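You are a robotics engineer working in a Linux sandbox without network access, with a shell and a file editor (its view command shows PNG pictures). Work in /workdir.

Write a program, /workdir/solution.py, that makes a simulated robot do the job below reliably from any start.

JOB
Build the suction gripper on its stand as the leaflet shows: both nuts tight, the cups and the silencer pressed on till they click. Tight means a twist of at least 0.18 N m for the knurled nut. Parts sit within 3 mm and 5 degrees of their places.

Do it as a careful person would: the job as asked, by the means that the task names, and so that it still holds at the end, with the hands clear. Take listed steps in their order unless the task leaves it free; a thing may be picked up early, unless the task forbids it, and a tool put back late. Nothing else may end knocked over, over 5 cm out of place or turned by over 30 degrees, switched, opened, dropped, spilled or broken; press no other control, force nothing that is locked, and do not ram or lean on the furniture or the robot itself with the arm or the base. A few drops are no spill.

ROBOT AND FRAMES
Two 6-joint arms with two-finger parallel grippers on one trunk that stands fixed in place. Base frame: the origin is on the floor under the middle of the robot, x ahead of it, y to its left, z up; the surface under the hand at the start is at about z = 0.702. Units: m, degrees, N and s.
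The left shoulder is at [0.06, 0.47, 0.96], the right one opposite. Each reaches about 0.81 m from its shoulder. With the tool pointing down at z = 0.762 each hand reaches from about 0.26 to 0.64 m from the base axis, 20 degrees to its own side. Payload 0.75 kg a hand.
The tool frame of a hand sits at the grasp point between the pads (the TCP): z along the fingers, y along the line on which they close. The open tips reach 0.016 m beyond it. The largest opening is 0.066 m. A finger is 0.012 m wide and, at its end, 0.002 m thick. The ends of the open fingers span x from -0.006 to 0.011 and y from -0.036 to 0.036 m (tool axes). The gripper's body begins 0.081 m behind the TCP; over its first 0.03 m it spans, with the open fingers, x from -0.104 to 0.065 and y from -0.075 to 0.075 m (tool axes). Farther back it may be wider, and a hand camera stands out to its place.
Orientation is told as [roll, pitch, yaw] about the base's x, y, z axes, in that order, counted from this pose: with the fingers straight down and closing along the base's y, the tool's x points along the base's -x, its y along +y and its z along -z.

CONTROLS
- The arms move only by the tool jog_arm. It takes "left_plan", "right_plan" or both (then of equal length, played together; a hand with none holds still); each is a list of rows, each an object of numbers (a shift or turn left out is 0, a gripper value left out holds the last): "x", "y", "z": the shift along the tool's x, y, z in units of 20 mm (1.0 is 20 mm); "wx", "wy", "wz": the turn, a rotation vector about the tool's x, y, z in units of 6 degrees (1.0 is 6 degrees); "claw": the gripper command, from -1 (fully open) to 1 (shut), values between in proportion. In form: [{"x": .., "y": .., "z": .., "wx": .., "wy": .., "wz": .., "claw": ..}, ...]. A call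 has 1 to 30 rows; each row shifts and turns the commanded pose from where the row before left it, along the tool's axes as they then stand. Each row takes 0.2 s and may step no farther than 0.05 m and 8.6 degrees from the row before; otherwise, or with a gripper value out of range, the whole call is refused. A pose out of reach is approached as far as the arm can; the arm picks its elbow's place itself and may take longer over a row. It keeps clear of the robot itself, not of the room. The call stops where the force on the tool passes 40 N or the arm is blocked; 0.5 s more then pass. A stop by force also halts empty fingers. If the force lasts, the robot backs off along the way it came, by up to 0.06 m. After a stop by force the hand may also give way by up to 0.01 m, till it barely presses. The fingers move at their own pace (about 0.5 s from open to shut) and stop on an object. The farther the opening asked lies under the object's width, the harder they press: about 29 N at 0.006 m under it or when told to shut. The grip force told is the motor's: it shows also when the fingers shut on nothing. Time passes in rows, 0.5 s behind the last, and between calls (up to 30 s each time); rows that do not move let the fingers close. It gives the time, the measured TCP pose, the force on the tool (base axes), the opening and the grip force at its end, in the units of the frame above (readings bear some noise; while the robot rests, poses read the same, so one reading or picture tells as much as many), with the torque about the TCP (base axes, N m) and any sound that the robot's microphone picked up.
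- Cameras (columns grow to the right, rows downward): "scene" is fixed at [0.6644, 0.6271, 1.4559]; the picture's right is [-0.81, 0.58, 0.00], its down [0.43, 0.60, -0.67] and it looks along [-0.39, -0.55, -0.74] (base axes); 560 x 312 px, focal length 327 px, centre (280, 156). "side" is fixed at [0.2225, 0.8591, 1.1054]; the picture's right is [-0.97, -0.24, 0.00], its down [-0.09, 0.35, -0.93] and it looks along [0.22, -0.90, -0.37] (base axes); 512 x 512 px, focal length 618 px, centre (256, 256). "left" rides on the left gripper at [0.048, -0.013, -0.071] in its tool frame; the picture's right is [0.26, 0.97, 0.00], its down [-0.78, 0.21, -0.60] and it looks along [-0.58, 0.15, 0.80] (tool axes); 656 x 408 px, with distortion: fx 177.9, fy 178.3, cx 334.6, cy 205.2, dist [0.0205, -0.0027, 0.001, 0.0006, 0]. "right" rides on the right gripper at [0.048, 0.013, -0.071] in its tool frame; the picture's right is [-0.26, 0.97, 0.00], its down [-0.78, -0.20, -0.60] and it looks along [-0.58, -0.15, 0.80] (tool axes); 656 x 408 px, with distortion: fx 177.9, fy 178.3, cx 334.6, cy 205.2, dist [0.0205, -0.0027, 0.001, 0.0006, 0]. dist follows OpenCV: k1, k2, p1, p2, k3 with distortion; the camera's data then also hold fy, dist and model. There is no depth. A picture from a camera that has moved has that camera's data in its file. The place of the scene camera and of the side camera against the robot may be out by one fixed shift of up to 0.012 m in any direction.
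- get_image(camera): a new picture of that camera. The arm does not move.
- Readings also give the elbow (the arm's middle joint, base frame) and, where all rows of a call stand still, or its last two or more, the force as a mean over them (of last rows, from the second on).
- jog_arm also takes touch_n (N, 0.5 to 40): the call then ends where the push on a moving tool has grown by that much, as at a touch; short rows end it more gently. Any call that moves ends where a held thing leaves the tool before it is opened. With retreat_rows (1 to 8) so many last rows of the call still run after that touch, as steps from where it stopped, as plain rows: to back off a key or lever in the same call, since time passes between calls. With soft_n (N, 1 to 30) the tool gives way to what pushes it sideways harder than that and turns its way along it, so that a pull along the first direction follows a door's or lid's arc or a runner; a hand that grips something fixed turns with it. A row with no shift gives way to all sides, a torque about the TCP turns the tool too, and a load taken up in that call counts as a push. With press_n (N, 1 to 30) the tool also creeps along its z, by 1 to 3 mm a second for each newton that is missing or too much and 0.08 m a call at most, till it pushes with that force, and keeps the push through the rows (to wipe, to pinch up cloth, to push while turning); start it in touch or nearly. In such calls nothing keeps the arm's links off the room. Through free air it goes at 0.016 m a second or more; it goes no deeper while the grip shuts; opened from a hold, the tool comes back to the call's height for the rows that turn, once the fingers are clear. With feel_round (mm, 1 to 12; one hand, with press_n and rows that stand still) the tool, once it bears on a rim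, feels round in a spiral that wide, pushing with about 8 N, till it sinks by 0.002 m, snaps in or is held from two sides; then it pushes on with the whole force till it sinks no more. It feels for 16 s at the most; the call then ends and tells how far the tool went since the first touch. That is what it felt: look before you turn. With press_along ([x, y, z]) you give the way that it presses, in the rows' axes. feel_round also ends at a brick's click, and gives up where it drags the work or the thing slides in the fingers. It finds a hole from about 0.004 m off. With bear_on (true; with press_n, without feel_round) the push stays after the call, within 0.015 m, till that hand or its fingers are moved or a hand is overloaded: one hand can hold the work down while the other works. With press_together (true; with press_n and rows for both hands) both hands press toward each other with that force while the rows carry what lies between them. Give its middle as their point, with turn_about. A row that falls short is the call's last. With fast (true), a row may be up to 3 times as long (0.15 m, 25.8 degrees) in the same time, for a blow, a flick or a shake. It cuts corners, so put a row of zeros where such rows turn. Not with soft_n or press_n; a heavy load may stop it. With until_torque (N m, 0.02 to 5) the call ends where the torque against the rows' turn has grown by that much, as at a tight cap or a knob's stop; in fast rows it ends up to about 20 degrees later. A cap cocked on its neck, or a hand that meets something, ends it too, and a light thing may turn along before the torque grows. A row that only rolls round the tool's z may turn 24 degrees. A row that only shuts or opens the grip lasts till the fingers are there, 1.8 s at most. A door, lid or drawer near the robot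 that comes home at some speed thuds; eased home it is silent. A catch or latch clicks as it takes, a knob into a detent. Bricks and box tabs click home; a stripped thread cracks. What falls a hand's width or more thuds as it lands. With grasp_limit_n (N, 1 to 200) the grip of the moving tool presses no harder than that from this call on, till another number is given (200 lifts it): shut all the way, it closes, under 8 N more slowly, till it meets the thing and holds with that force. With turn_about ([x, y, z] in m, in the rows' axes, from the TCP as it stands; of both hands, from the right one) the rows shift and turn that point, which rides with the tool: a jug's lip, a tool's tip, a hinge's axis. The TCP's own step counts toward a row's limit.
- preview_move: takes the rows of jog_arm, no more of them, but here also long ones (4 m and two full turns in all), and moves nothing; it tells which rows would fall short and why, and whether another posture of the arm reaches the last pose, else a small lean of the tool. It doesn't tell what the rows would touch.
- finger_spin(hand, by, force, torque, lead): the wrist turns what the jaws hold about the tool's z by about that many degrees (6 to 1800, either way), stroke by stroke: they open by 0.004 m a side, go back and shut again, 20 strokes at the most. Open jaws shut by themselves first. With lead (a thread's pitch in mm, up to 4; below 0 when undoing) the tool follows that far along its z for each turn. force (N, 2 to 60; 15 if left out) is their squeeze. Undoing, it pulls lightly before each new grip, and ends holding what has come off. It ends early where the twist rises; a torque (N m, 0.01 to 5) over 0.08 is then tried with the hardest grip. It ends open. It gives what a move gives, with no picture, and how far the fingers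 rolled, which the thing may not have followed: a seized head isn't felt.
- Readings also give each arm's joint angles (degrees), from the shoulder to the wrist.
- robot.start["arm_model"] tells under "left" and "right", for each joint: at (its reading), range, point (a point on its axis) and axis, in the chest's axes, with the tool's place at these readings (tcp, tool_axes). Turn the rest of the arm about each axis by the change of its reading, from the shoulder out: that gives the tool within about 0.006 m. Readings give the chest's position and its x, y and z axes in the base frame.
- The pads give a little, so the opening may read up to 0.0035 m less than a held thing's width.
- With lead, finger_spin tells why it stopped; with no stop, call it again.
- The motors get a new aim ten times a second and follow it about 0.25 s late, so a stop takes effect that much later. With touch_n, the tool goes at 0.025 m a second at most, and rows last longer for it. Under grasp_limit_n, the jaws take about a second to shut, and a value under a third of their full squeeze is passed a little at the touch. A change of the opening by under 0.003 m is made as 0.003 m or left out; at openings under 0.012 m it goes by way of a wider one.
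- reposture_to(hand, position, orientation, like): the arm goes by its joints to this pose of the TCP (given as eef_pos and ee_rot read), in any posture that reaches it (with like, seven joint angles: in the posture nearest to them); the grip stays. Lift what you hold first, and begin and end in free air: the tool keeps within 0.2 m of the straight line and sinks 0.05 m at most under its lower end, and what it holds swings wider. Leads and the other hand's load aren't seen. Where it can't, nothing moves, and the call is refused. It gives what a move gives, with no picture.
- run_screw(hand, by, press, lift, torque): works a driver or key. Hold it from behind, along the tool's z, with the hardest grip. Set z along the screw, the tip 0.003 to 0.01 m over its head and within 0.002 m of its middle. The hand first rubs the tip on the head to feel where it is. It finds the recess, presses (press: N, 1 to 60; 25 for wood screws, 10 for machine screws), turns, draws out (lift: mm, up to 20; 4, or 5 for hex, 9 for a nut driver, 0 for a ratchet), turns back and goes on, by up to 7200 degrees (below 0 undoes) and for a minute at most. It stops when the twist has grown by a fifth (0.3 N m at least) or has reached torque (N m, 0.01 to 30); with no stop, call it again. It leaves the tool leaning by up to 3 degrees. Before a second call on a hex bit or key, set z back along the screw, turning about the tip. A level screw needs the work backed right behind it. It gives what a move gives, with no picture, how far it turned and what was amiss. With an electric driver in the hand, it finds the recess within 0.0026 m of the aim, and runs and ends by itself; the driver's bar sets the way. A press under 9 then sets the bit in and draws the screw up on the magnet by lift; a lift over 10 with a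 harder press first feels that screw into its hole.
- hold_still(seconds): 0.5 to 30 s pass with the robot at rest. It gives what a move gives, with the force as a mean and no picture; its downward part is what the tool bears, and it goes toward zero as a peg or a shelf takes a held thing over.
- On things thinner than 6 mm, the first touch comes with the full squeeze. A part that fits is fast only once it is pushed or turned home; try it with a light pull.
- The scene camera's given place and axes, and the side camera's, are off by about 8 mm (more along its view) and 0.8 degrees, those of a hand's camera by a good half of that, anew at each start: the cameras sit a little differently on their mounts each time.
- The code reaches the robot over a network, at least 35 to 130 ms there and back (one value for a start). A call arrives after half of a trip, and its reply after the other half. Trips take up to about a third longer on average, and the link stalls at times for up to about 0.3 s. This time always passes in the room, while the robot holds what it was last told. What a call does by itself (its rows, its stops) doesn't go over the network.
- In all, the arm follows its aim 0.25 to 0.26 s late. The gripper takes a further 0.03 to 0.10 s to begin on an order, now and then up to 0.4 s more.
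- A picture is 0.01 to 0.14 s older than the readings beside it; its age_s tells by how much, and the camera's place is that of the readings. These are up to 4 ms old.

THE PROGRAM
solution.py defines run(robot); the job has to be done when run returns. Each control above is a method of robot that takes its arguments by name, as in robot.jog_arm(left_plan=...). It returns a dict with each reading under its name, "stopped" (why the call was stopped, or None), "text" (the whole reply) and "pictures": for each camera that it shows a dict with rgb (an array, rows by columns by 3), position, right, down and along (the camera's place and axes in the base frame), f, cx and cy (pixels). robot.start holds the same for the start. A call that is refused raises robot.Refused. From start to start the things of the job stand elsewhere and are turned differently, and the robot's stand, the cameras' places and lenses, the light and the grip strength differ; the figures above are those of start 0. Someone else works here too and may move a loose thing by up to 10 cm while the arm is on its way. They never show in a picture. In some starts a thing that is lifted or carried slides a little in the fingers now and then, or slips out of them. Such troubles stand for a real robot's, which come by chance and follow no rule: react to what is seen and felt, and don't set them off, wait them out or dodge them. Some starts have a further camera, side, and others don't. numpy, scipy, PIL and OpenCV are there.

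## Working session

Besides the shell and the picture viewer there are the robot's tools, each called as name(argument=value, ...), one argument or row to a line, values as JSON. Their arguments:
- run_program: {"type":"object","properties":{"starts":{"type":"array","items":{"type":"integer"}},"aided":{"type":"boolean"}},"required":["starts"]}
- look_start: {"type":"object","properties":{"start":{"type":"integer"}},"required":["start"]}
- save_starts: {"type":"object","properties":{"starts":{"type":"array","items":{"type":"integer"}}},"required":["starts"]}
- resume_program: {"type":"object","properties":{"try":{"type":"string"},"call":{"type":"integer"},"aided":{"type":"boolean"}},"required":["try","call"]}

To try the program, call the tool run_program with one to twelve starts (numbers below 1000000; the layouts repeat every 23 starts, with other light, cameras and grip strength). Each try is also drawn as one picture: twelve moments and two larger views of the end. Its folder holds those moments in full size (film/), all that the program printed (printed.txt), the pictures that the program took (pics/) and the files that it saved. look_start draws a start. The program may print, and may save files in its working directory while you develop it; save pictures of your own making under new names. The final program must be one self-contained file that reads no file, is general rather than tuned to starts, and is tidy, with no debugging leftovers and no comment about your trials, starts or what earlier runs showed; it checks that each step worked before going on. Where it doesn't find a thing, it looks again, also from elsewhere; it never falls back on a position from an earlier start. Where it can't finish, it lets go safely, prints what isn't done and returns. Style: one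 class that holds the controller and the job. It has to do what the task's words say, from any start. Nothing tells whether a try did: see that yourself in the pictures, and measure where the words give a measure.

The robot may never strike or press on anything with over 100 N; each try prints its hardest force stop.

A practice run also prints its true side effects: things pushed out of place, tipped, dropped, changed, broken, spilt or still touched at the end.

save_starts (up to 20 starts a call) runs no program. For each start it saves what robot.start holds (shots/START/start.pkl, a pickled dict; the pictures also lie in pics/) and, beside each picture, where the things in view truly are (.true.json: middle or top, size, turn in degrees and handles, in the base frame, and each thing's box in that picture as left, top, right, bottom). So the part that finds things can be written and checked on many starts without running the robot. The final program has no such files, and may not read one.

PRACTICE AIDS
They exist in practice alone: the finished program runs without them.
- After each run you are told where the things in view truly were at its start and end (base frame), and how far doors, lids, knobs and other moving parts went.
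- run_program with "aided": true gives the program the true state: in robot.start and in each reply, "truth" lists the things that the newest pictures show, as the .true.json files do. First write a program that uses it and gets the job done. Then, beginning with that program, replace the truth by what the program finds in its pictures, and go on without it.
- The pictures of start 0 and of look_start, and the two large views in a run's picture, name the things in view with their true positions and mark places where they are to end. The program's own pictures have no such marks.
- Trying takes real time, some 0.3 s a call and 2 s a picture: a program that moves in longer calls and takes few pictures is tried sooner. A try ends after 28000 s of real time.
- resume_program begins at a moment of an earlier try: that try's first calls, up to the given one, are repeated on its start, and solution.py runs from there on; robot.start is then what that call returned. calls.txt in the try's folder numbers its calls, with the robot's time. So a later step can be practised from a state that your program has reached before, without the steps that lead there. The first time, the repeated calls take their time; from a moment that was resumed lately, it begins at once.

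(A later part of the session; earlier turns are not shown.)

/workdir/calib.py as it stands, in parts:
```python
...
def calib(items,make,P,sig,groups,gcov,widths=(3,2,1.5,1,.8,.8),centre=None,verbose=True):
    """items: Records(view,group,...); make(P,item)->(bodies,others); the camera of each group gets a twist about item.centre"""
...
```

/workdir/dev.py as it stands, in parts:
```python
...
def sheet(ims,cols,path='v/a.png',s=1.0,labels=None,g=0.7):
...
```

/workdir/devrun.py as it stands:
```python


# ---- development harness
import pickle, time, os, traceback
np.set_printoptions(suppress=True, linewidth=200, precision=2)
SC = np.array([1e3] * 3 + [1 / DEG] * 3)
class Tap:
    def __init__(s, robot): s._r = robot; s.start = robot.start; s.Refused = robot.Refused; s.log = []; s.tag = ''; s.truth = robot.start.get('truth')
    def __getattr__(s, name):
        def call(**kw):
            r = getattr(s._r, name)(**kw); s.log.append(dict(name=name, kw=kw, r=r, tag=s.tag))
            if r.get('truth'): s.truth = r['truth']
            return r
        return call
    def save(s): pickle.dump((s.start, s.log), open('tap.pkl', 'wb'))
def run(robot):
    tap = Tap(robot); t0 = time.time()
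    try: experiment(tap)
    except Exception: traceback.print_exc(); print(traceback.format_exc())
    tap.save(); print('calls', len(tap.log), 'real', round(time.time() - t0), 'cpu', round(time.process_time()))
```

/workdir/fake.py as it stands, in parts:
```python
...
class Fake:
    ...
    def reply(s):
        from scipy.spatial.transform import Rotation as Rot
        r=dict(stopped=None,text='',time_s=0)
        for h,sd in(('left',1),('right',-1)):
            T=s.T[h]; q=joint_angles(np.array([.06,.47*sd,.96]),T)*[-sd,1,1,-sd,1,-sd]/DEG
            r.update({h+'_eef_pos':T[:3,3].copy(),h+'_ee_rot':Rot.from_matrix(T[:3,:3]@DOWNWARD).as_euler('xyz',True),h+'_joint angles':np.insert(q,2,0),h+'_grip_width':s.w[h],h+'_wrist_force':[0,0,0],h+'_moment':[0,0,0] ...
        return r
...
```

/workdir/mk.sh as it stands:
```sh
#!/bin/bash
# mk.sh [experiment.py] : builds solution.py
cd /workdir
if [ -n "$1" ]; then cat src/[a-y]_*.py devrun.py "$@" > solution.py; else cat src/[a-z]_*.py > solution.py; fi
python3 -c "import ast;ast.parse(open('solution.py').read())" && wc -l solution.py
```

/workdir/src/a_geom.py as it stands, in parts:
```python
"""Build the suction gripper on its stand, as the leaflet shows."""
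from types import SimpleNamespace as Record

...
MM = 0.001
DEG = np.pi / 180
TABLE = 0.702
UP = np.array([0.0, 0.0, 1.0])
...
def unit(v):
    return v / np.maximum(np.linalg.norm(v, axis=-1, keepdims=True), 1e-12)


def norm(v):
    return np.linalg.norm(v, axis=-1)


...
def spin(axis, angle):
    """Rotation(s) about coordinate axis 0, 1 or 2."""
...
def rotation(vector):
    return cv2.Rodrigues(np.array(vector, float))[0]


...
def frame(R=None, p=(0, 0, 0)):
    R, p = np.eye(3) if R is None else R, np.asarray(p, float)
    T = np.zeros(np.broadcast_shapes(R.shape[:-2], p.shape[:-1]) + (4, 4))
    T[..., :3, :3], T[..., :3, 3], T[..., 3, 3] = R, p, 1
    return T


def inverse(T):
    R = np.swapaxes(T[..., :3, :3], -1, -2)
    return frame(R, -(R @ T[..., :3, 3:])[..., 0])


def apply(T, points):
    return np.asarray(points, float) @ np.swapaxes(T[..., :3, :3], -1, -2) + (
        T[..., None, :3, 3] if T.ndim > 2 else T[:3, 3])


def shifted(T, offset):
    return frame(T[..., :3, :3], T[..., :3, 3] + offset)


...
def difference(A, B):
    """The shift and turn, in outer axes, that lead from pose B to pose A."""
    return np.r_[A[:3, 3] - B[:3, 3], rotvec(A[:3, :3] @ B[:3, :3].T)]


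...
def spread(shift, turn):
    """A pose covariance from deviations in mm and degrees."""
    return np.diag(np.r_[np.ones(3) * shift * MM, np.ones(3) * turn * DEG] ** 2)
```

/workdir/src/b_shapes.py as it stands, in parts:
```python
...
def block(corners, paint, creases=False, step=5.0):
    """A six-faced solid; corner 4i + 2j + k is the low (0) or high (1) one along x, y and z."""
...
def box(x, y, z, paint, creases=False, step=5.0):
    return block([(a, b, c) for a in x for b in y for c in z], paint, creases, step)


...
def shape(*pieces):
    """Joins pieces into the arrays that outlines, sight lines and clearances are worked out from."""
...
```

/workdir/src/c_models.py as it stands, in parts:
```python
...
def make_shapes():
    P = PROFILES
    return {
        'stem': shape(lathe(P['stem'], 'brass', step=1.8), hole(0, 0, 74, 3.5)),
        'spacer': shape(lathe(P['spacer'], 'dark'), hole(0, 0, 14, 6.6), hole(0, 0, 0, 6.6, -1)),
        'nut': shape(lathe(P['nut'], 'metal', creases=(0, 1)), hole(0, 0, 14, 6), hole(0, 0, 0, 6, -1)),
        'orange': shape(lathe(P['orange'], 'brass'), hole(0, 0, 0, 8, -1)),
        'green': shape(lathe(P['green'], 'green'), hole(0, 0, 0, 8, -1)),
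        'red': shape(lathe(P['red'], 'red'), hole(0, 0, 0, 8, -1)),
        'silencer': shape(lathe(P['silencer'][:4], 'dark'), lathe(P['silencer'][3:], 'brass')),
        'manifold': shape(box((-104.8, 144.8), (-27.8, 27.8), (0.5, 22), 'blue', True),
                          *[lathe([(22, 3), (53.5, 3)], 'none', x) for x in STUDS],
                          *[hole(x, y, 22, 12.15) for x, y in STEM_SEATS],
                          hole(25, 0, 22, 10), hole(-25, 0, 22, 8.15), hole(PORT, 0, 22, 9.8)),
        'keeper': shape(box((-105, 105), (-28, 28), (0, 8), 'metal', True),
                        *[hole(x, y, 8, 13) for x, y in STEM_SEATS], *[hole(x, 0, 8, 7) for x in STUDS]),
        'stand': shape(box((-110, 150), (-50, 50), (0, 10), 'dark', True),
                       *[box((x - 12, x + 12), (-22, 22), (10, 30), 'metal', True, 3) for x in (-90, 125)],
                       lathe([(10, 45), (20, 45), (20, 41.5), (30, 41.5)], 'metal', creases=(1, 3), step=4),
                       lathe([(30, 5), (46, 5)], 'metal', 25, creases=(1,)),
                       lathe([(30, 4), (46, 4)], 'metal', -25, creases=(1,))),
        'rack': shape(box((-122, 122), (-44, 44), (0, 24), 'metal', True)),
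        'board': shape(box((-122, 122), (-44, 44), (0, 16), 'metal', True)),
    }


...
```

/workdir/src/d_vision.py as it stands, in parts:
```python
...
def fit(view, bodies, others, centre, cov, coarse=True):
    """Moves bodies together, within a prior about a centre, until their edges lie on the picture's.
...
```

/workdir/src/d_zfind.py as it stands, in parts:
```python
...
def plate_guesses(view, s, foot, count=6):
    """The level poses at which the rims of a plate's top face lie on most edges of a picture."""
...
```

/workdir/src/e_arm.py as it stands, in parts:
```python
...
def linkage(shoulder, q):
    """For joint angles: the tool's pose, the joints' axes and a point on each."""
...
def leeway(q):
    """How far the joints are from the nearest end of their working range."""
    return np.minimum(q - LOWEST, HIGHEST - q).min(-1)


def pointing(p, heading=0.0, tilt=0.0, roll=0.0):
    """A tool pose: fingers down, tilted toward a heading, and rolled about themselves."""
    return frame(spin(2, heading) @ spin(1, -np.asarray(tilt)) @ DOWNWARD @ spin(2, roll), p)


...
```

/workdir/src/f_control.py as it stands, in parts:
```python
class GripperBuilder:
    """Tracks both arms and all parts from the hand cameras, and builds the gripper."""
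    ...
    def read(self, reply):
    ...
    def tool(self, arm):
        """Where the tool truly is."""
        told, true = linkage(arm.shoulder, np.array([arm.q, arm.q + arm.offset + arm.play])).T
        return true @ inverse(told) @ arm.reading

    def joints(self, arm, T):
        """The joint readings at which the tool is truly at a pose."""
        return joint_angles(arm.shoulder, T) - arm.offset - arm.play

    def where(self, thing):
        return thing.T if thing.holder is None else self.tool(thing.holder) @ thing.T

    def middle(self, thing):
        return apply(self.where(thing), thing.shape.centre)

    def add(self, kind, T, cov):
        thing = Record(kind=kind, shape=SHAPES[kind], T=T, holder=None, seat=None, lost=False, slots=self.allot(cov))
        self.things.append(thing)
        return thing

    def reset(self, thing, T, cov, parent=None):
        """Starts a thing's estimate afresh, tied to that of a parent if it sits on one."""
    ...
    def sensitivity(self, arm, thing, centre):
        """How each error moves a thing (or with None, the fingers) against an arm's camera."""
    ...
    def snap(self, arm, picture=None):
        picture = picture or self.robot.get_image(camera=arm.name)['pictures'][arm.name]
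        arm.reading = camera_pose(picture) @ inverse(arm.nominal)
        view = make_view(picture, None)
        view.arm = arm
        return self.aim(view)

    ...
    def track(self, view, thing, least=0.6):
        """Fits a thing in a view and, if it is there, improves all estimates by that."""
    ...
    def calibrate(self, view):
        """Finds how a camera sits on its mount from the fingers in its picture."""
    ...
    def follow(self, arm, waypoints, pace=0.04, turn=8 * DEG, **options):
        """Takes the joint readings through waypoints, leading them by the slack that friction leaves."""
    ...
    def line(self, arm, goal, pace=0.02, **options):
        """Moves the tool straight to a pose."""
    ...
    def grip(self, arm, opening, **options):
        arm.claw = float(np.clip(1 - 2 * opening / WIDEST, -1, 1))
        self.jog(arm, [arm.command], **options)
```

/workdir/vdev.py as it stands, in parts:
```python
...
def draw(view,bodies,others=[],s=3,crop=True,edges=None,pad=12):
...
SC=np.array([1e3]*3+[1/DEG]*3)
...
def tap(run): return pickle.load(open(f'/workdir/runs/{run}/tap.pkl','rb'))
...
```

View /workdir/v/a.png

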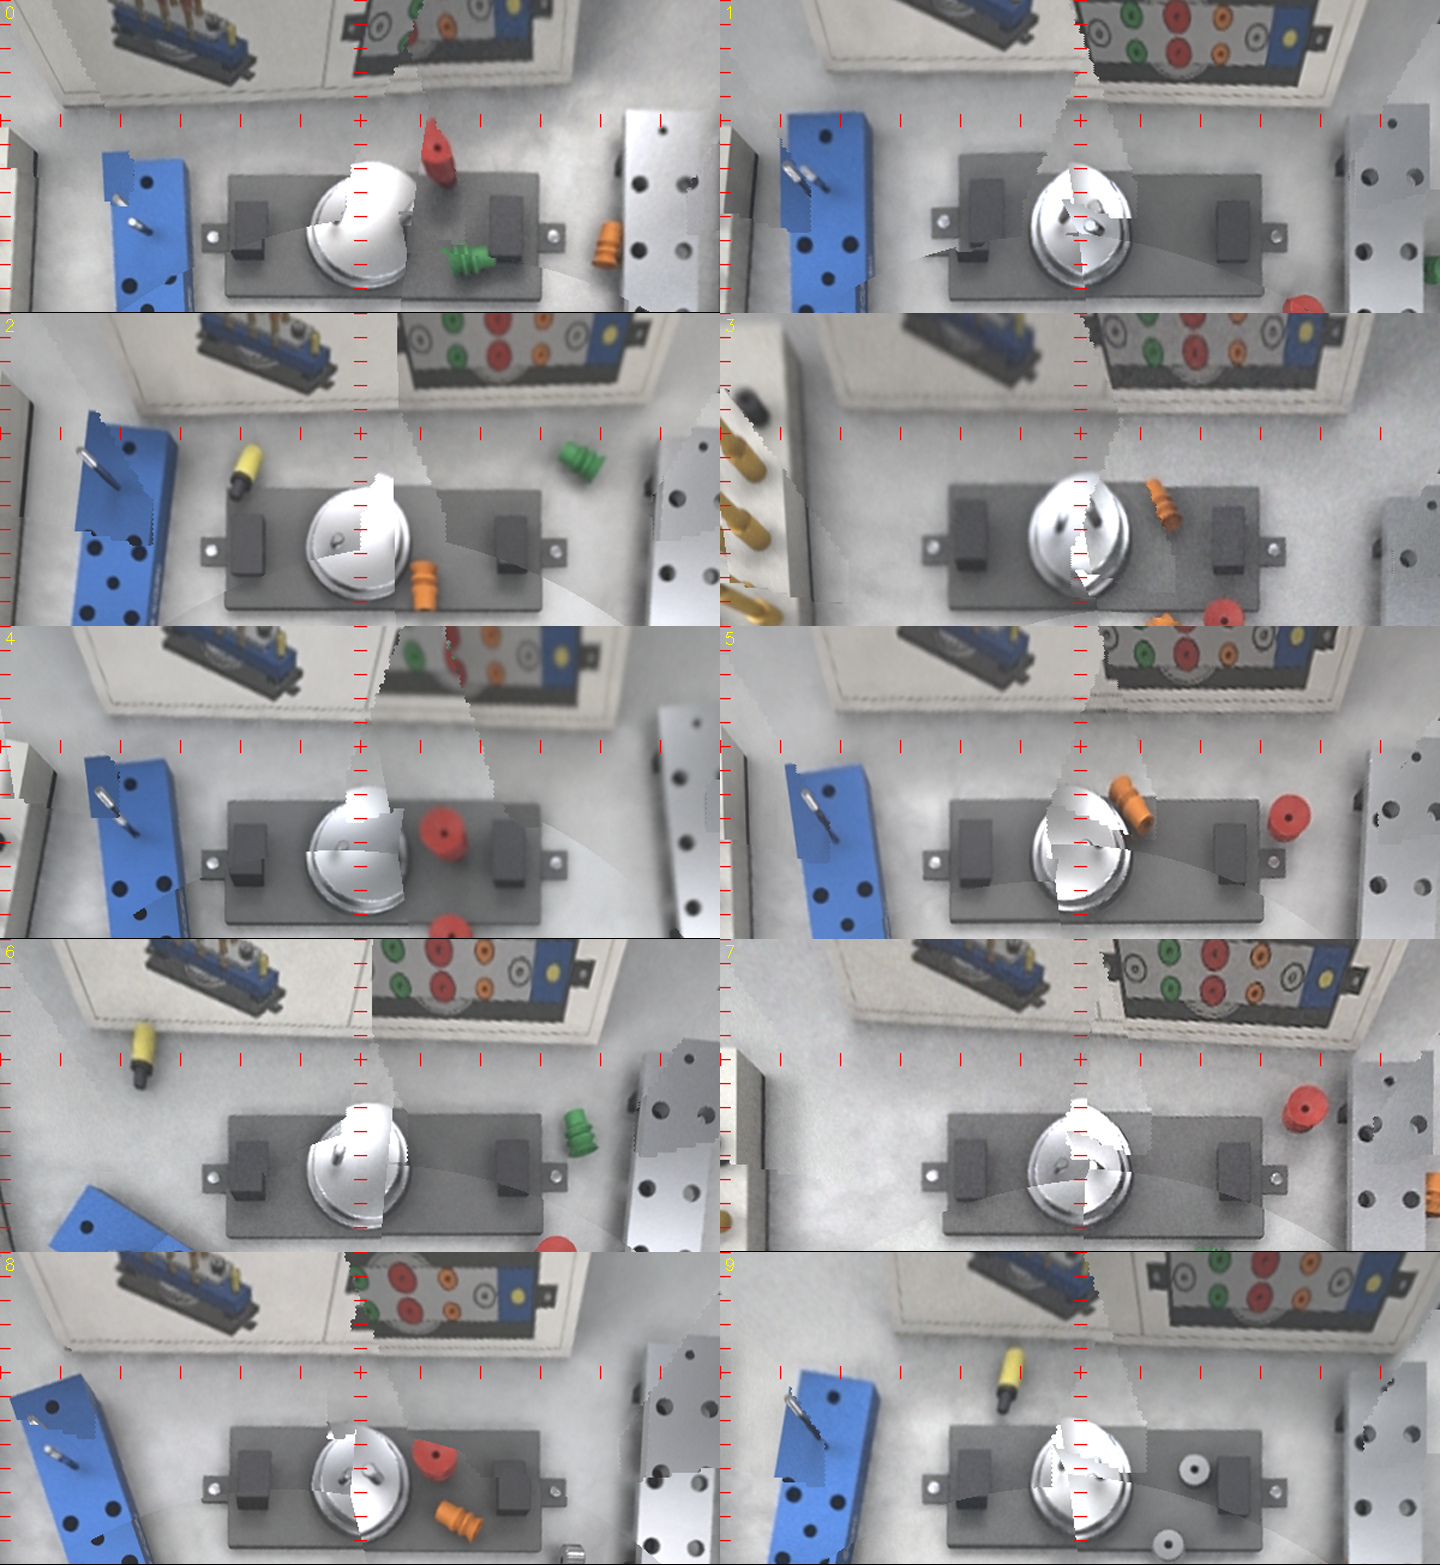

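```bash
cd /workdir && cat > t12.py <<'E'
from calib import *
import functools
D=pickle.load(open('/tmp/D2.pkl','rb'))
def cached(f):
    g=functools.lru_cache(100)(lambda t:f(Record(**dict(t)))); return lambda P:g(tuple(P.items()))
leaf=cached(lambda p:shape(block([(x,h*np.cos(p.a*DEG)+t*np.sin(p.a*DEG),h*np.sin(p.a*DEG)-t*np.cos(p.a*DEG)+p.z) for x in(-p.w,p.w) for t in(0,2) for h in(0,p.H)],'metal',True,6)))
off={1:(-36,120,2.5),4:(30,120,1),5:(8,118,0),6:(2,120,-1.5),7:(6,128,0),8:(-12,120,-1.5),9:(15,115,-2.5),10:(-34,116,0),11:(58,125,-2)}
items=[];T={}
for k,(s,o) in enumerate(off.items()):
    d=D[s]; T[s]=d.T['stand']@frame(spin(2,o[2]*DEG),(o[0]*MM,o[1]*MM,0))
    for i in (4,5,6,7,8,9,10,11): v=Record(**vars(d.V[i])); items.append(Record(view=v,T0=v.T.copy(),centre=T[s][:3,3],group=k,s=s,O=[(t.shape,t.T) for t in d.things]))
import sys
P=dict(w=210,H=297,a=float(sys.argv[1]),z=2)
make=lambda P,it:([(leaf(P),T[it.s])],it.O)
g=np.zeros((len(T),6)); calib(items,make,P,dict(w=3,H=10,a=5),g,spread(np.array([9,9,.3]),np.array([.05,.05,2])),widths=(8,6,5,3,3,2,2,1.5,1.2))
print(g*SC)
sheet([draw(i.view,None,s=1,crop=False,edges=i.e) for i in items[8:16] if i.e],3,g=1,s=.8)
E
python3 t12.py 55
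```

```text
8 share 0.303 rms 0.530 {'w': 209.24, 'H': 296.77, 'a': 61.69}
6 share 0.246 rms 0.582 {'w': 208.63, 'H': 296.77, 'a': 64.36}
5 share 0.283 rms 0.565 {'w': 209.04, 'H': 296.85, 'a': 64.37}
3 share 0.360 rms 0.563 {'w': 209.29, 'H': 296.89, 'a': 64.46}
3 share 0.413 rms 0.545 {'w': 209.33, 'H': 296.92, 'a': 64.32}
2 share 0.540 rms 0.529 {'w': 209.44, 'H': 296.96, 'a': 63.96}
2 share 0.572 rms 0.516 {'w': 209.56, 'H': 296.98, 'a': 63.55}
1.5 share 0.644 rms 0.487 {'w': 209.87, 'H': 297.0, 'a': 63.04}
1.2 share 0.704 rms 0.497 {'w': 210.17, 'H': 297.0, 'a': 62.7}
sd {'w': 0.05, 'H': 10.0, 'a': 0.05}
[[10.27 -5.02  1.   -0.58 -0.05  3.43]
 [ 2.54  3.5  -1.47  0.36  0.05  1.21]
 [-1.83 -5.29  1.33 -0.19  0.07 -0.85]
 [ 0.15  2.16  0.25 -0.05  0.19 -0.02]
 [ 8.28 -8.55  0.02  0.   -0.03  2.97]
 [ 6.42 -4.23  0.18 -0.   -0.06  2.61]
 [ 8.31 -3.96 -2.54  0.13 -0.04 -0.48]
 [ 6.59 -3.86  0.32 -0.13 -0.05  2.5 ]
 [ 4.52 -6.92  2.71 -0.21 -0.13  3.55]]
```

View /workdir/v/a.png

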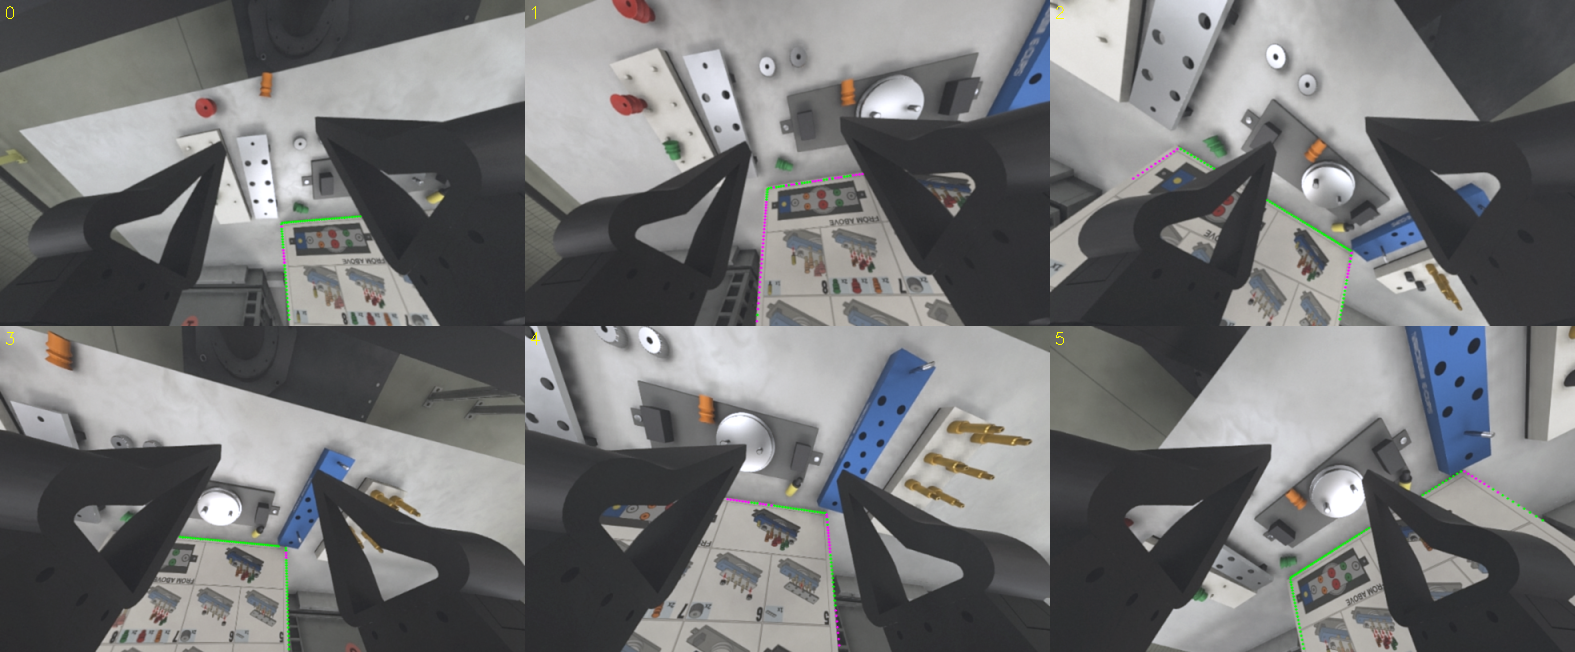

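```bash
cd /workdir && python3 - <<'E'
s=open('src/c_models.py').read()
s=s.replace("""        'rack': shape(""","""        'leaflet': shape(block([(x, y + 0.47 * up, 0.88 * up) for x in (-210, 210) for y in (0, 3) for up in (2, 297)],
                               'metal', step=8)),
        'rack': shape(""")
s=s.replace("""*[box((x - 12, x + 12), (-22, 22), (10, 30), 'metal', True, 3) for x in (-90, 125)],""","""*[box((x - 12, x + 12), (-22, 22), (10, 30), 'metal', True, 4) for x in (-90, 125)],
                       *[box((x - 10, x + 10), (-12, 12), (0, 4), 'dark', step=4) for x in (-120, 160)],""")
open('src/c_models.py','w').write(s)
E
cat > t13.py <<'E'
from vdev import *
D=pickle.load(open('/tmp/D2.pkl','rb'))
out=[]
for s in (1,4,5,6,7,8,9,10,11):
    st,L=tap(f'006_start{s}'); b=GripperBuilder(Record(start=st)); arms={a.name:a for a in b.arms}
    for a in b.arms: b.calibrate(b.snap(a,st['pictures'][a.name]))
    cov0=b.cov.copy(); n=1
    stand=b.add('stand',np.eye(4),spread(np.array([4,4,.3]),np.array([.02,.02,2])))
    print(s,end=': ')
    for l in L:
        if l['name']!='get_image': b.read(l['r']); continue
        a=arms[l['kw']['camera']]; v=b.snap(a,l['r']['pictures'][a.name])
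        if l['tag']=='claw': continue
        n+=1
        if n not in(4,5,6,8,9,10): continue
        res=[]
        for T in plate_guesses(v,stand.shape,TABLE):
            stand.T=T; c=b.middle(stand); H=b.sensitivity(a,stand,c)
            # the guess already holds the arm's sideways error
            prior=H@b.cov@H.T+spread(.15,.1)
            r=fit(v,[(stand.shape,T)],[],c,prior); r.T=r.motion@T; res.append(r)
        res.sort(key=lambda r:-r.share*r.count); r=res[0]
        true=inverse(D[s].V[n].T)@D[s].T['stand']; e=difference(inverse(v.T)@r.T,true)*SC
        print('%.2f %3d %4.1f %4.1f'%(r.share,r.count,norm(e[:3]),norm(e[3:])),end=' | ')
        if s in(4,9): out.append(draw(v,None,s=400,edges=r.edges))
    print()
sheet(out,4,g=1)
E
python3 t13.py
```

```text
1: 0.60 232 262.5 91.4 | 0.91 268  3.9  0.7 | 0.89 331  3.5  0.2 | 0.56 200 164.6 87.6 | 0.93 276  1.3  0.5 | 0.87 311  1.2  0.5 | 
4: 0.42 153 280.7 90.7 | 0.85 192  0.4  0.7 | 0.82 290  0.3  1.0 | 0.28  82 278.8 179.9 | 0.86 266  1.6  0.5 | 0.82 289  1.4  0.7 | 
5: 0.53 154 319.0  2.7 | 0.86 211  2.1  0.3 | 0.91 341  1.6  0.3 | 0.34 109 318.0  1.8 | 0.86 274  3.1  1.6 | 0.79 267  3.1  1.0 | 
6: 0.24  81 317.0  2.5 | 0.89 319  1.3  0.6 | 0.88 274  1.5  0.4 | 0.46 183 164.7 96.8 | 0.89 293  0.6  0.3 | 0.88 343  2.4  0.6 | 
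7: 0.78 202 11.4  2.6 | 0.94 298  1.9  0.4 | 0.93 358  1.8  0.4 | 0.48 172 273.1 82.1 | 0.87 262  2.9  0.7 | 0.89 342  2.6  0.9 | 
8: 0.36 115 96.3 85.1 | 0.90 252  0.7  0.4 | 0.87 320  1.8  0.8 | 0.49 169 176.6 34.3 | 0.93 295  0.4  0.3 | 0.91 312  1.4  0.3 | 
9: 0.71 219 383.5 90.6 | 0.91 248  1.0  0.8 | 0.94 338  0.7  0.6 | 0.45 147 303.1 179.7 | 0.95 317  1.2  0.5 | 0.84 304  3.9  0.8 | 
10: 0.29  89 278.6 179.6 | 0.92 278  1.3  0.6 | 0.92 319  1.0  0.4 | 0.56 165 378.6 95.5 | 0.92 325  1.1  0.5 | 0.91 341  2.0  0.5 | 
11: 0.28  98 156.1 98.0 | 0.91 244  1.1  1.1 | 0.89 321  1.3  0.5 | 0.61 177 368.6 89.4 | 0.88 251  1.4  0.5 | 0.88 322  2.3  1.0 | 
```

View /workdir/v/a.png

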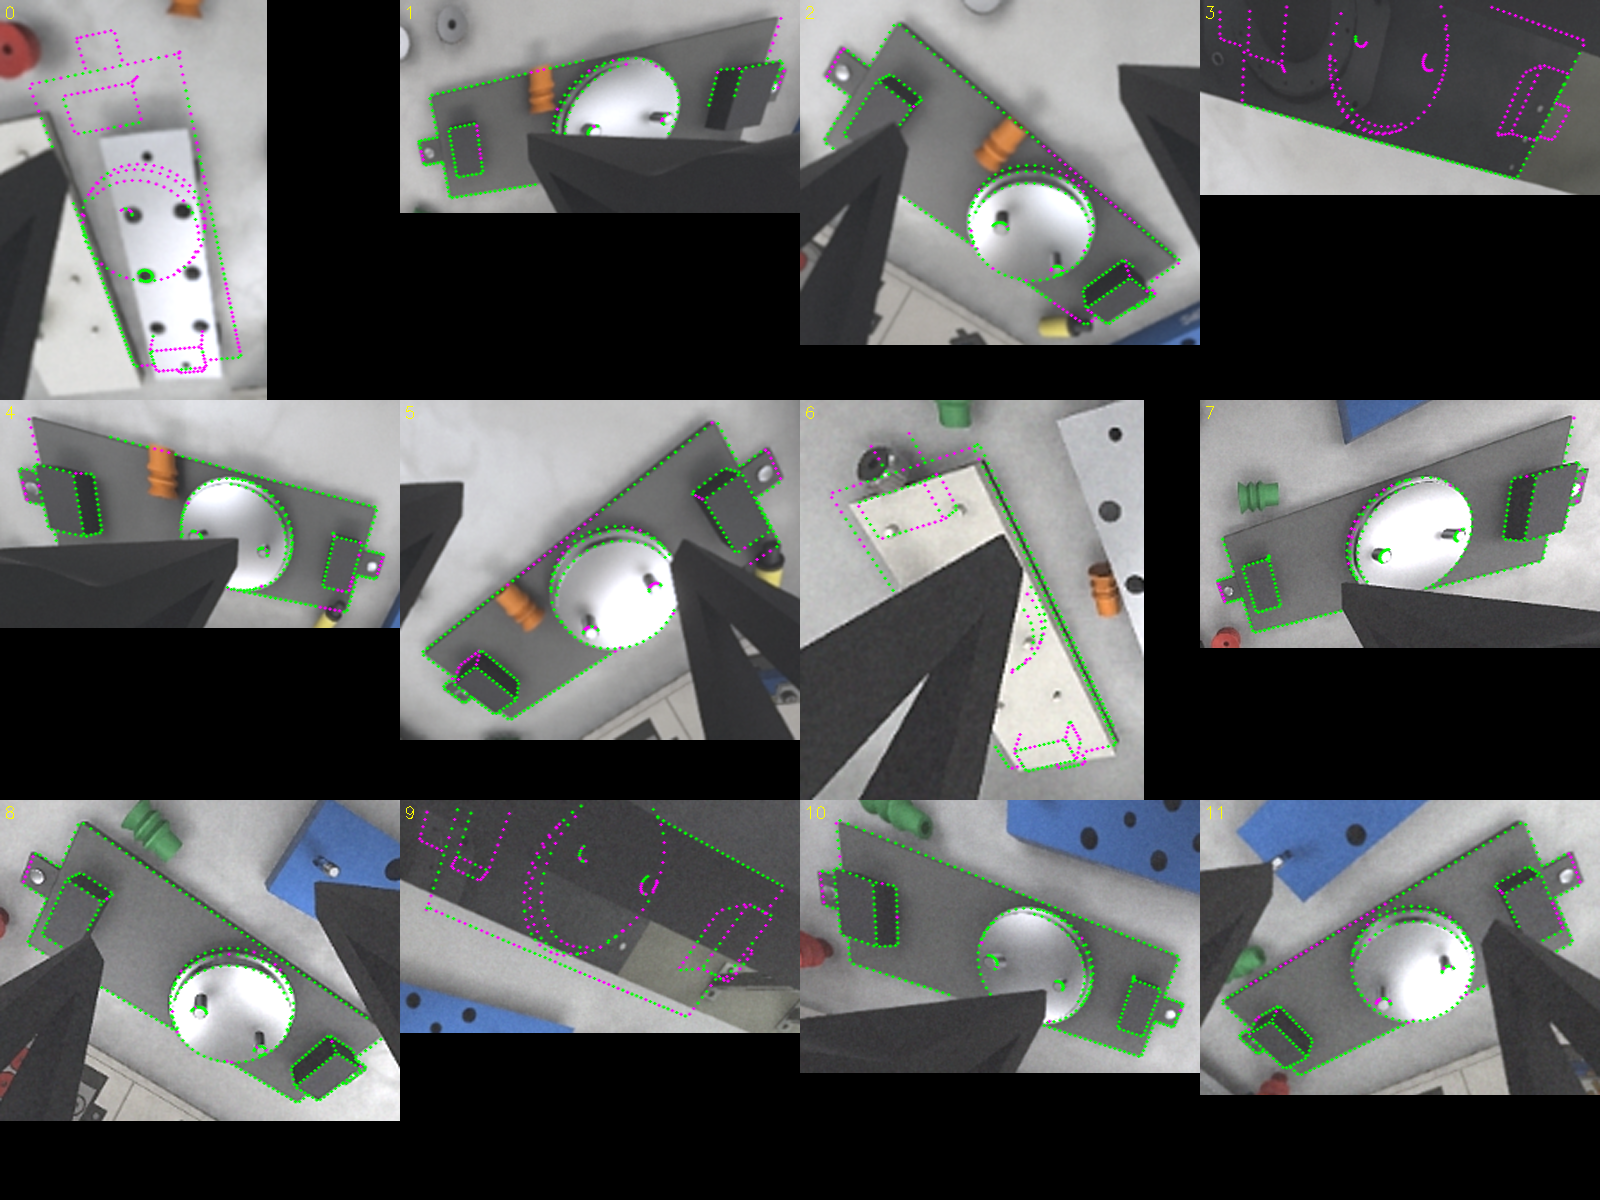

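```bash
cd /workdir && cat > src/e_zroom.py <<'E'


# ---------------------------------------------------------------- room for the hand

def distance(s, points):
    """How far points, in a shape's axes, lie outside it."""
    gaps = [(points @ b.planes[:, :3].T - b.planes[:, 3]).max(1) for b in s.blocks]
    if len(s.cones):
        z0, z1, r0, r1, x, y, _ = s.cones.T
        px, py, pz = points.T[:, :, None]
        out = np.hypot(px - x, py - y) - r0 - (r1 - r0) * np.clip((pz - z0) / (z1 - z0), 0, 1)
        over = np.maximum(z0 - pz, pz - z1)
        gaps.append((np.hypot(np.maximum(out, 0), np.maximum(over, 0)) + np.minimum(np.maximum(out, over), 0)).min(1))
    return np.min(gaps, axis=0)


def clearance(poses, points, bodies, enough=0.02, floor=TABLE):
    """For each pose, the least gap between its points (x, y, z, margin) and the table or a body."""
    places = apply(poses, points[:, :3])
    gaps = np.minimum((places[..., 2] - floor - points[:, 3]).min(1), enough)
    places, reach = places.reshape(-1, 3), enough + points[:, 3].max()
    x = np.ascontiguousarray(places[:, 0])
    for s, T in bodies:
        rim = apply(T, s.rims[:, :3])
        low, high = rim.min(0) - reach, rim.max(0) + reach
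        near = np.flatnonzero((x > low[0]) & (x < high[0]))
        near = near[((places[near] > low) & (places[near] < high)).all(1)]
        if len(near):
            pose, point = np.divmod(near, len(points))
            np.minimum.at(gaps, pose, distance(s, (places[near] - T[:3, 3]) @ T[:3, :3]) - points[point, 3])
    return gaps


def skin(x, y, z, counts, margin):
    """Points on the faces of a block whose x and y ranges change from its first z to its second."""
    u, v, w = (a.ravel() for a in np.meshgrid(*[np.linspace(0, 1, n) for n in counts]))
    def between(ends, k):
        low, high = np.outer(1 - w, ends[0]).T + np.outer(w, ends[1]).T
        return low + (high - low) * k
    points = np.c_[between(x, u), between(y, v), z[0] + (z[1] - z[0]) * w, margin[0] + (margin[1] - margin[0]) * w]
    return points[(u % 1 == 0) | (v % 1 == 0) | (w == 0)] * MM


FINGER_SKIN = np.vstack([skin([(-3, 9), (-8, 12)], [(0, 2), (2, 10)], (16, -2), (3, 2, 5), (0, 0.5)),
                         skin([(-10, 13), (-25, 22)], [(2, 12), (7, 31)], (-7, -50), (4, 2, 6), (1, 3)),
                         skin([(-27, 33)] * 2, [(3, 34)] * 2, (-52, -78), (4, 3, 2), (4, 5))])
BODY_SKIN = np.vstack([skin([(-104, 65)] * 2, [(-75, 75)] * 2, (-81, -111), (11, 9, 2), (3, 3)),
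                       skin([(40, 72)] * 2, [(-34, 34)] * 2, (-66, -100), (2, 5, 2), (3, 3)),
                       skin([(-60, 60), (-40, 40)], [(-50, 50), (-40, 40)], (-140, -210), (3, 3, 3), (12, 12))])


def hand_points(opening):
    finger_points = FINGER_SKIN + (0, opening / 2, 0, 0)
    return np.vstack([finger_points, finger_points * (1, -1, 1, 1), BODY_SKIN])


def part_points(s, T):
    points = apply(T, s.rims[::max(1, len(s.rims) // 90), :3])
    return np.c_[points, np.zeros(len(points))]
E
cat > src/g_move.py <<'E'

    def load(self, arm):
        """The points of a hand and of what it holds."""
        held = [part_points(arm.held.shape, arm.held.T)] if arm.held else []
        return np.vstack([hand_points(arm.width), *held])

    def travel(self, arm, goal, pace=0.03):
        """Takes the tool to a pose, lifting the arm at the shoulder as far as the way needs it."""
        ends = np.array([arm.q, self.joints(arm, goal)])
        bodies, points, best = self.bodies(arm.held), self.load(arm), None
        for lifts in sorted(product((0, 3, 6, 10, 15, 22), repeat=2), key=sum):
            stops = np.array([ends[0], *(ends - np.outer(np.radians(lifts), np.eye(6)[1])), ends[1]])
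            counts = np.abs(np.diff(stops, axis=0)) @ (1, 1, 0.7, 0.4, 0.4, 0.2) / (2 * DEG)
            path = np.vstack([np.linspace(a, b, int(n) + 2) for a, b, n in zip(stops, stops[1:], counts)])
            poses = linkage(arm.shoulder, path + arm.offset + arm.play).T
            gaps, places = clearance(poses, points, bodies), poses[:, :3, 3]
            wanted = np.minimum.reduce([gaps[k] - MM + 0.2 * norm(places - places[k]) for k in (0, -1)]).clip(None, 0.018)
            short = (wanted - gaps).max()
            if best is None or short < best[0] - MM / 2:
                best = short, stops
            if short <= 0:
                break
        stops = [q for q, before in zip(best[1][1:], best[1]) if np.abs(q - before).max() > 0]
        return self.follow(arm, stops, pace)

    def settle(self, arm, goal, within=0.5 * MM):
        """Moves the tool straight to a pose, and corrects by the readings what the soft joints leave."""
        for _ in range(4):
            miss = difference(goal, self.tool(arm))
            if norm(miss[:3]) < within and norm(miss[3:]) < within * 1500 * DEG:
                return True
            if not self.line(arm, goal, 0.012):
                return False
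        return True
E
sed -i 's/^from types import SimpleNamespace as Record/from itertools import product\nfrom types import SimpleNamespace as Record/' src/a_geom.py
cat > x_common.py <<'E'
KIND={'gripper manifold':'manifold','keeper plate':'keeper','suction stem':'stem','spacer':'spacer','green suction cup':'green','red suction cup':'red','orange suction cup':'orange','knurled nut':'nut'}
def tpose(t):
    k=KIND[t['name']]; c=np.array(t['centre']); R=spin(2,t['yaw']*DEG)
    if k in('manifold','keeper','stem','spacer') and t['tilt']<3: c[2]=t['foot_top_z'][0]; return frame(R,c-R@[.02*(k=='manifold'),0,0])
FLAT=lambda xy,yaw,z=.3: spread(np.array([xy,xy,z]),np.array([.05,.05,yaw]))
def within(b,arm,p,head=0,tilt=0):
    out=unit((p-arm.shoulder)*[1,1,0]); way=np.arctan2(out[1],out[0])
    for k in np.arange(0,0.4,0.01):
        T=pointing(p-out*k,head,tilt); T[:3,:3]=rotation(np.cross(out,UP)*k*3)@T[:3,:3]
        if leeway(b.joints(arm,T))>.04: return T
def look(b,arm,tag='',things=None,least=.6):
    b.robot.tag=tag; v=b.snap(arm); b.robot.tag=''; res=[]
    for t in things or [t for t in b.things if t.kind in('stand','manifold','keeper')]:
        r=b.track(v,t,least); res.append('%s %.2f/%d%s %s'%(t.kind,r.share,r.count,'' if r.good else ' BAD',np.round(r.step*SC,1)))
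    print('  look',arm.name,tag,' | '.join(res)); return v
def park(b,arm): b.travel(arm,pointing((0.28,arm.side*0.45,0.98)))
def bearings(b):
    robot=b.robot
    for arm in b.arms: b.calibrate(b.snap(arm,robot.start['pictures'][arm.name]))
    L,R=b.arms; park(b,L); stand=None
    for arm in (R,L):
        s=arm.side; b.grip(arm,0.04); b.calibrate(b.snap(arm)); b.grip(arm,0.066)
        if stand is None:
            stand=b.add('stand',np.eye(4),FLAT(4,2)); stand.lost=True
            for x in (0.44,0.38,0.48):
                b.travel(arm,within(b,arm,np.array((x,s*.05,.93)),0,15*DEG)); v=b.snap(arm); res=[]
                for T in plate_guesses(v,stand.shape,TABLE):
                    stand.T=T; c=b.middle(stand); H=b.sensitivity(arm,stand,c)
                    r=fit(v,[(stand.shape,T)],[],c,H@b.cov@H.T+spread(.15,.1)); res.append((r.share*min(r.count,200),T))
                sc,T=max(res,key=lambda r:r[0]); print('stand',sc,T[:3,3])
                if sc>155: break
            stand.lost=False; b.reset(stand,T,FLAT(12,4)); b.track(v,stand)
            leaf=b.add('leaflet',stand.T@frame(None,(0,.115,0)),FLAT(np.array(8),3))
        c=stand.T[:3,3]
        for off,head,tilt in(((0,s*.06,.19),0,0),((-.07,0,.15),-s*.9,15),((-.08,s*.1,.16),s*.6,20),((0,s*.08,.14),-s*1.6,0)):
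            b.travel(arm,within(b,arm,c+off,head,tilt*DEG)); look(b,arm,'stand')
        print(arm.name,'offset',arm.offset/DEG,'stand',stand.T[:3,3]*1e3)
        if arm is R: park(b,R)
    for t in robot.start['truth']:
        T=tpose(t)
        if T is not None: b.add(KIND[t['name']],T,FLAT(4,1))
    return stand
def of(b,kind): return [t for t in b.things if t.kind==kind]
def state(b,arm,label):
    r=b.reply; print('  %s: z %.1f F %s M %s w %.1f gf %.1f stop %s %s'%(label,b.tool(arm)[2,3]*1e3,np.array(r[arm.name+'_wrist_force']),np.array(r[arm.name+'_moment']),arm.width*1e3,r[arm.name+'_grip_force'],r['stopped'],{k:v for k,v in r.items() if not k.startswith(('left','right','chest','time','text','pict','stopped','truth'))}))
def grasps(h,betas,pinch,x=0): return pointing((x,0,h),0,np.radians(betas))@frame(None,-np.array(pinch)*MM)
def costs(b,arm,P,G,turns,opening,bodies,rise=.04):
    T=P@frame(spin(2,turns))[None]@G[:,None]; tilt=np.arccos(np.clip(-T[...,2,2],-1,1))
    lee=np.minimum(leeway(b.joints(arm,T)),leeway(b.joints(arm,shifted(T,UP*rise))))
    ok=(lee>2*DEG)&(tilt<62*DEG); gap=np.full(ok.shape,-1.)
    if ok.any(): gap[ok]=clearance(T[ok],hand_points(opening),bodies)
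    return np.where(gap>.5*MM,3*MM/np.maximum(gap,1e-4)+3*DEG/np.maximum(lee,1e-3)+tilt**2,np.inf),T
def plan(b,thing,goal,G,turns,opening,arms=None,opening2=None):
    best=(np.inf,)
    for arm in arms or b.arms:
        c1,T1=costs(b,arm,thing.T,G,turns,opening,b.bodies(thing)); c2,T2=costs(b,arm,goal,G,turns,opening2 or opening,b.bodies(thing))
        tot=c1.min(1)+c2.min(1); k=tot.argmin()
        if tot[k]<best[0]: best=(tot[k],arm,k,frame(spin(2,turns[c1[k].argmin()]))@G[k],turns[c2[k].argmin()]-turns[c1[k].argmin()])
    print(' plan',thing.kind,best[0],*( [best[1].name,best[2]] if len(best)>1 else [])); return best[1:]
def pick(b,arm,thing,G,opening,rise,limit=None,squeeze=0):
    other=b.arms[arm is b.arms[0]]
    if abs(b.tool(other)[1,3])<.4: park(b,other)
    b.grip(arm,opening); b.travel(arm,thing.T@G@frame(None,(0,0,-.06))); look(b,arm,'pre',[thing])
    b.settle(arm,thing.T@G@frame(None,(0,0,-.025)),1.5*MM); look(b,arm,'pre2',[thing])
    b.settle(arm,thing.T@G); look(b,arm,'at',[thing]); b.settle(arm,thing.T@G); print('  miss',difference(thing.T@G,b.tool(arm))*SC); state(b,arm,'open')
    b.grip(arm,squeeze,**({'grasp_limit_n':limit} if limit else {})); state(b,arm,'shut')
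    b.reset(thing,inverse(b.tool(arm))@thing.T,spread(1.2,3)); thing.holder=arm; arm.held=thing; look(b,arm,'shut',[thing]); T0=thing.T
    b.cov[np.ix_(thing.slots,thing.slots)]+=spread(1,3)
    b.line(arm,shifted(b.tool(arm),UP*rise),.008); state(b,arm,'lifted'); look(b,arm,'held',[thing]); print('  slid',difference(thing.T,T0)*SC)
def hover(b,arm,thing,goal,refs,gap,rounds=3):
    def aim(g):
        T=goal(); now=b.where(thing)
        return shifted(T,UP*g)@inverse(thing.T)
    b.travel(arm,aim(gap+.02),.02); look(b,arm,'over',[thing,*refs])
    for k in range(rounds):
        b.settle(arm,aim(gap)); look(b,arm,'hover',[thing,*refs]); e=difference(shifted(goal(),UP*gap),b.where(thing))*SC; print('  hover err',e)
        if norm(e[:2])<.4: break
def release(b,arm,thing,opening,refs):
    T=b.where(thing); b.grip(arm,opening); thing.holder=arm.held=None; b.reset(thing,T,spread(1.5,3)); state(b,arm,'opened')
    b.line(arm,b.tool(arm)@frame(None,(0,0,-.05)),.012); look(b,arm,'after',[*refs,thing])
E
cat > e4.py <<'E'
def experiment(robot):
    b=GripperBuilder(robot); stand=bearings(b); L,R=b.arms
    m=of(b,'manifold')[0]; goal=lambda:stand.T@frame(None,(0,0,.030))
    b.travel(L,within(b,L,m.T[:3,3]+(0,0,.18))); look(b,L,'man',[m])
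    G=np.array([frame(spin(2,f))@g for f in(0,np.pi) for g in grasps(.013,np.arange(-40,51,10),(3,0,9),.02*np.cos(f))])
    arm,k,G,_=plan(b,m,goal(),G,np.zeros(1),.066,[L])
    pick(b,arm,m,G,.066,.05)
    hover(b,arm,m,goal,[stand],.022)
    for k in range(7):
        b.line(arm,shifted(b.tool(arm),-UP*.004),.002); state(b,arm,'down'); print('   err',difference(goal(),b.where(m))*SC)
        if k in(2,6): look(b,arm,'down',[m,stand])
    print(b.reply['text'])
    release(b,arm,m,.066,[stand]); print('placed',difference(goal(),m.T)*SC)
    b.travel(L,within(b,L,stand.T[:3,3]+(0,.05,.17))); look(b,L,'check'); print('placed',difference(goal(),m.T)*SC)
E
./mk.sh x_common.py e4.py && python3 fake.py 9 2>&1 | tail -30
```

```text
963 solution.py
Traceback (most recent call last):
  File "<string>", line 867, in run
  File "<string>", line 955, in experiment
ValueError: not enough values to unpack (expected 4, got 0)
stand 134.33734939759037 [ 0.67 -0.08  0.7 ]
stand 142.59818731117824 [ 0.61 -0.05  0.7 ]
stand 164.73684210526315 [0.59 0.05 0.7 ]
  look right stand stand 0.65/247 [10.3 -0.4  1.8  3.3  0.  -1.8]
  look right stand stand 0.42/180 BAD [ 1.  -3.  -2.6  0.1  0.1 -0.2]
  look right stand stand 0.40/103 BAD [-1.   0.2 -3.2 -0.2  1.1 -0.4]
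  look right stand stand 0.57/204 BAD [ 2.4  3.2  5.3  0.7 -0.4 -0.2]
right offset [ 0.84 -0.44 -0.13 -2.07  2.67 -1.69] stand [592.72  42.99 701.98]
  look left stand stand 0.48/166 BAD [ -2.  -30.8  18.2  -1.   -2.5  -3.7]
  look left stand stand 0.42/151 BAD [-11.7   6.6  11.2   1.6   0.3   2. ]
  look left stand stand 0.38/83 BAD [ 19.2 -22.1   7.5   2.3  -2.8  -8.7]
  look left stand stand 0.39/141 BAD [-16.3  12.2   1.3   2.2  -1.9  -4.6]
left offset [0. 0. 0. 0. 0. 0.] stand [592.72  42.99 701.98]
  look left man manifold 0.27/75 BAD [ 7.8 -2.   2.2 -0.2 -1.2  6.8]
 plan manifold inf
Traceback (most recent call last):
  File "<string>", line 867, in run
  File "<string>", line 955, in experiment
ValueError: not enough values to unpack (expected 4, got 0)

calls 32 real 1 cpu 2
```

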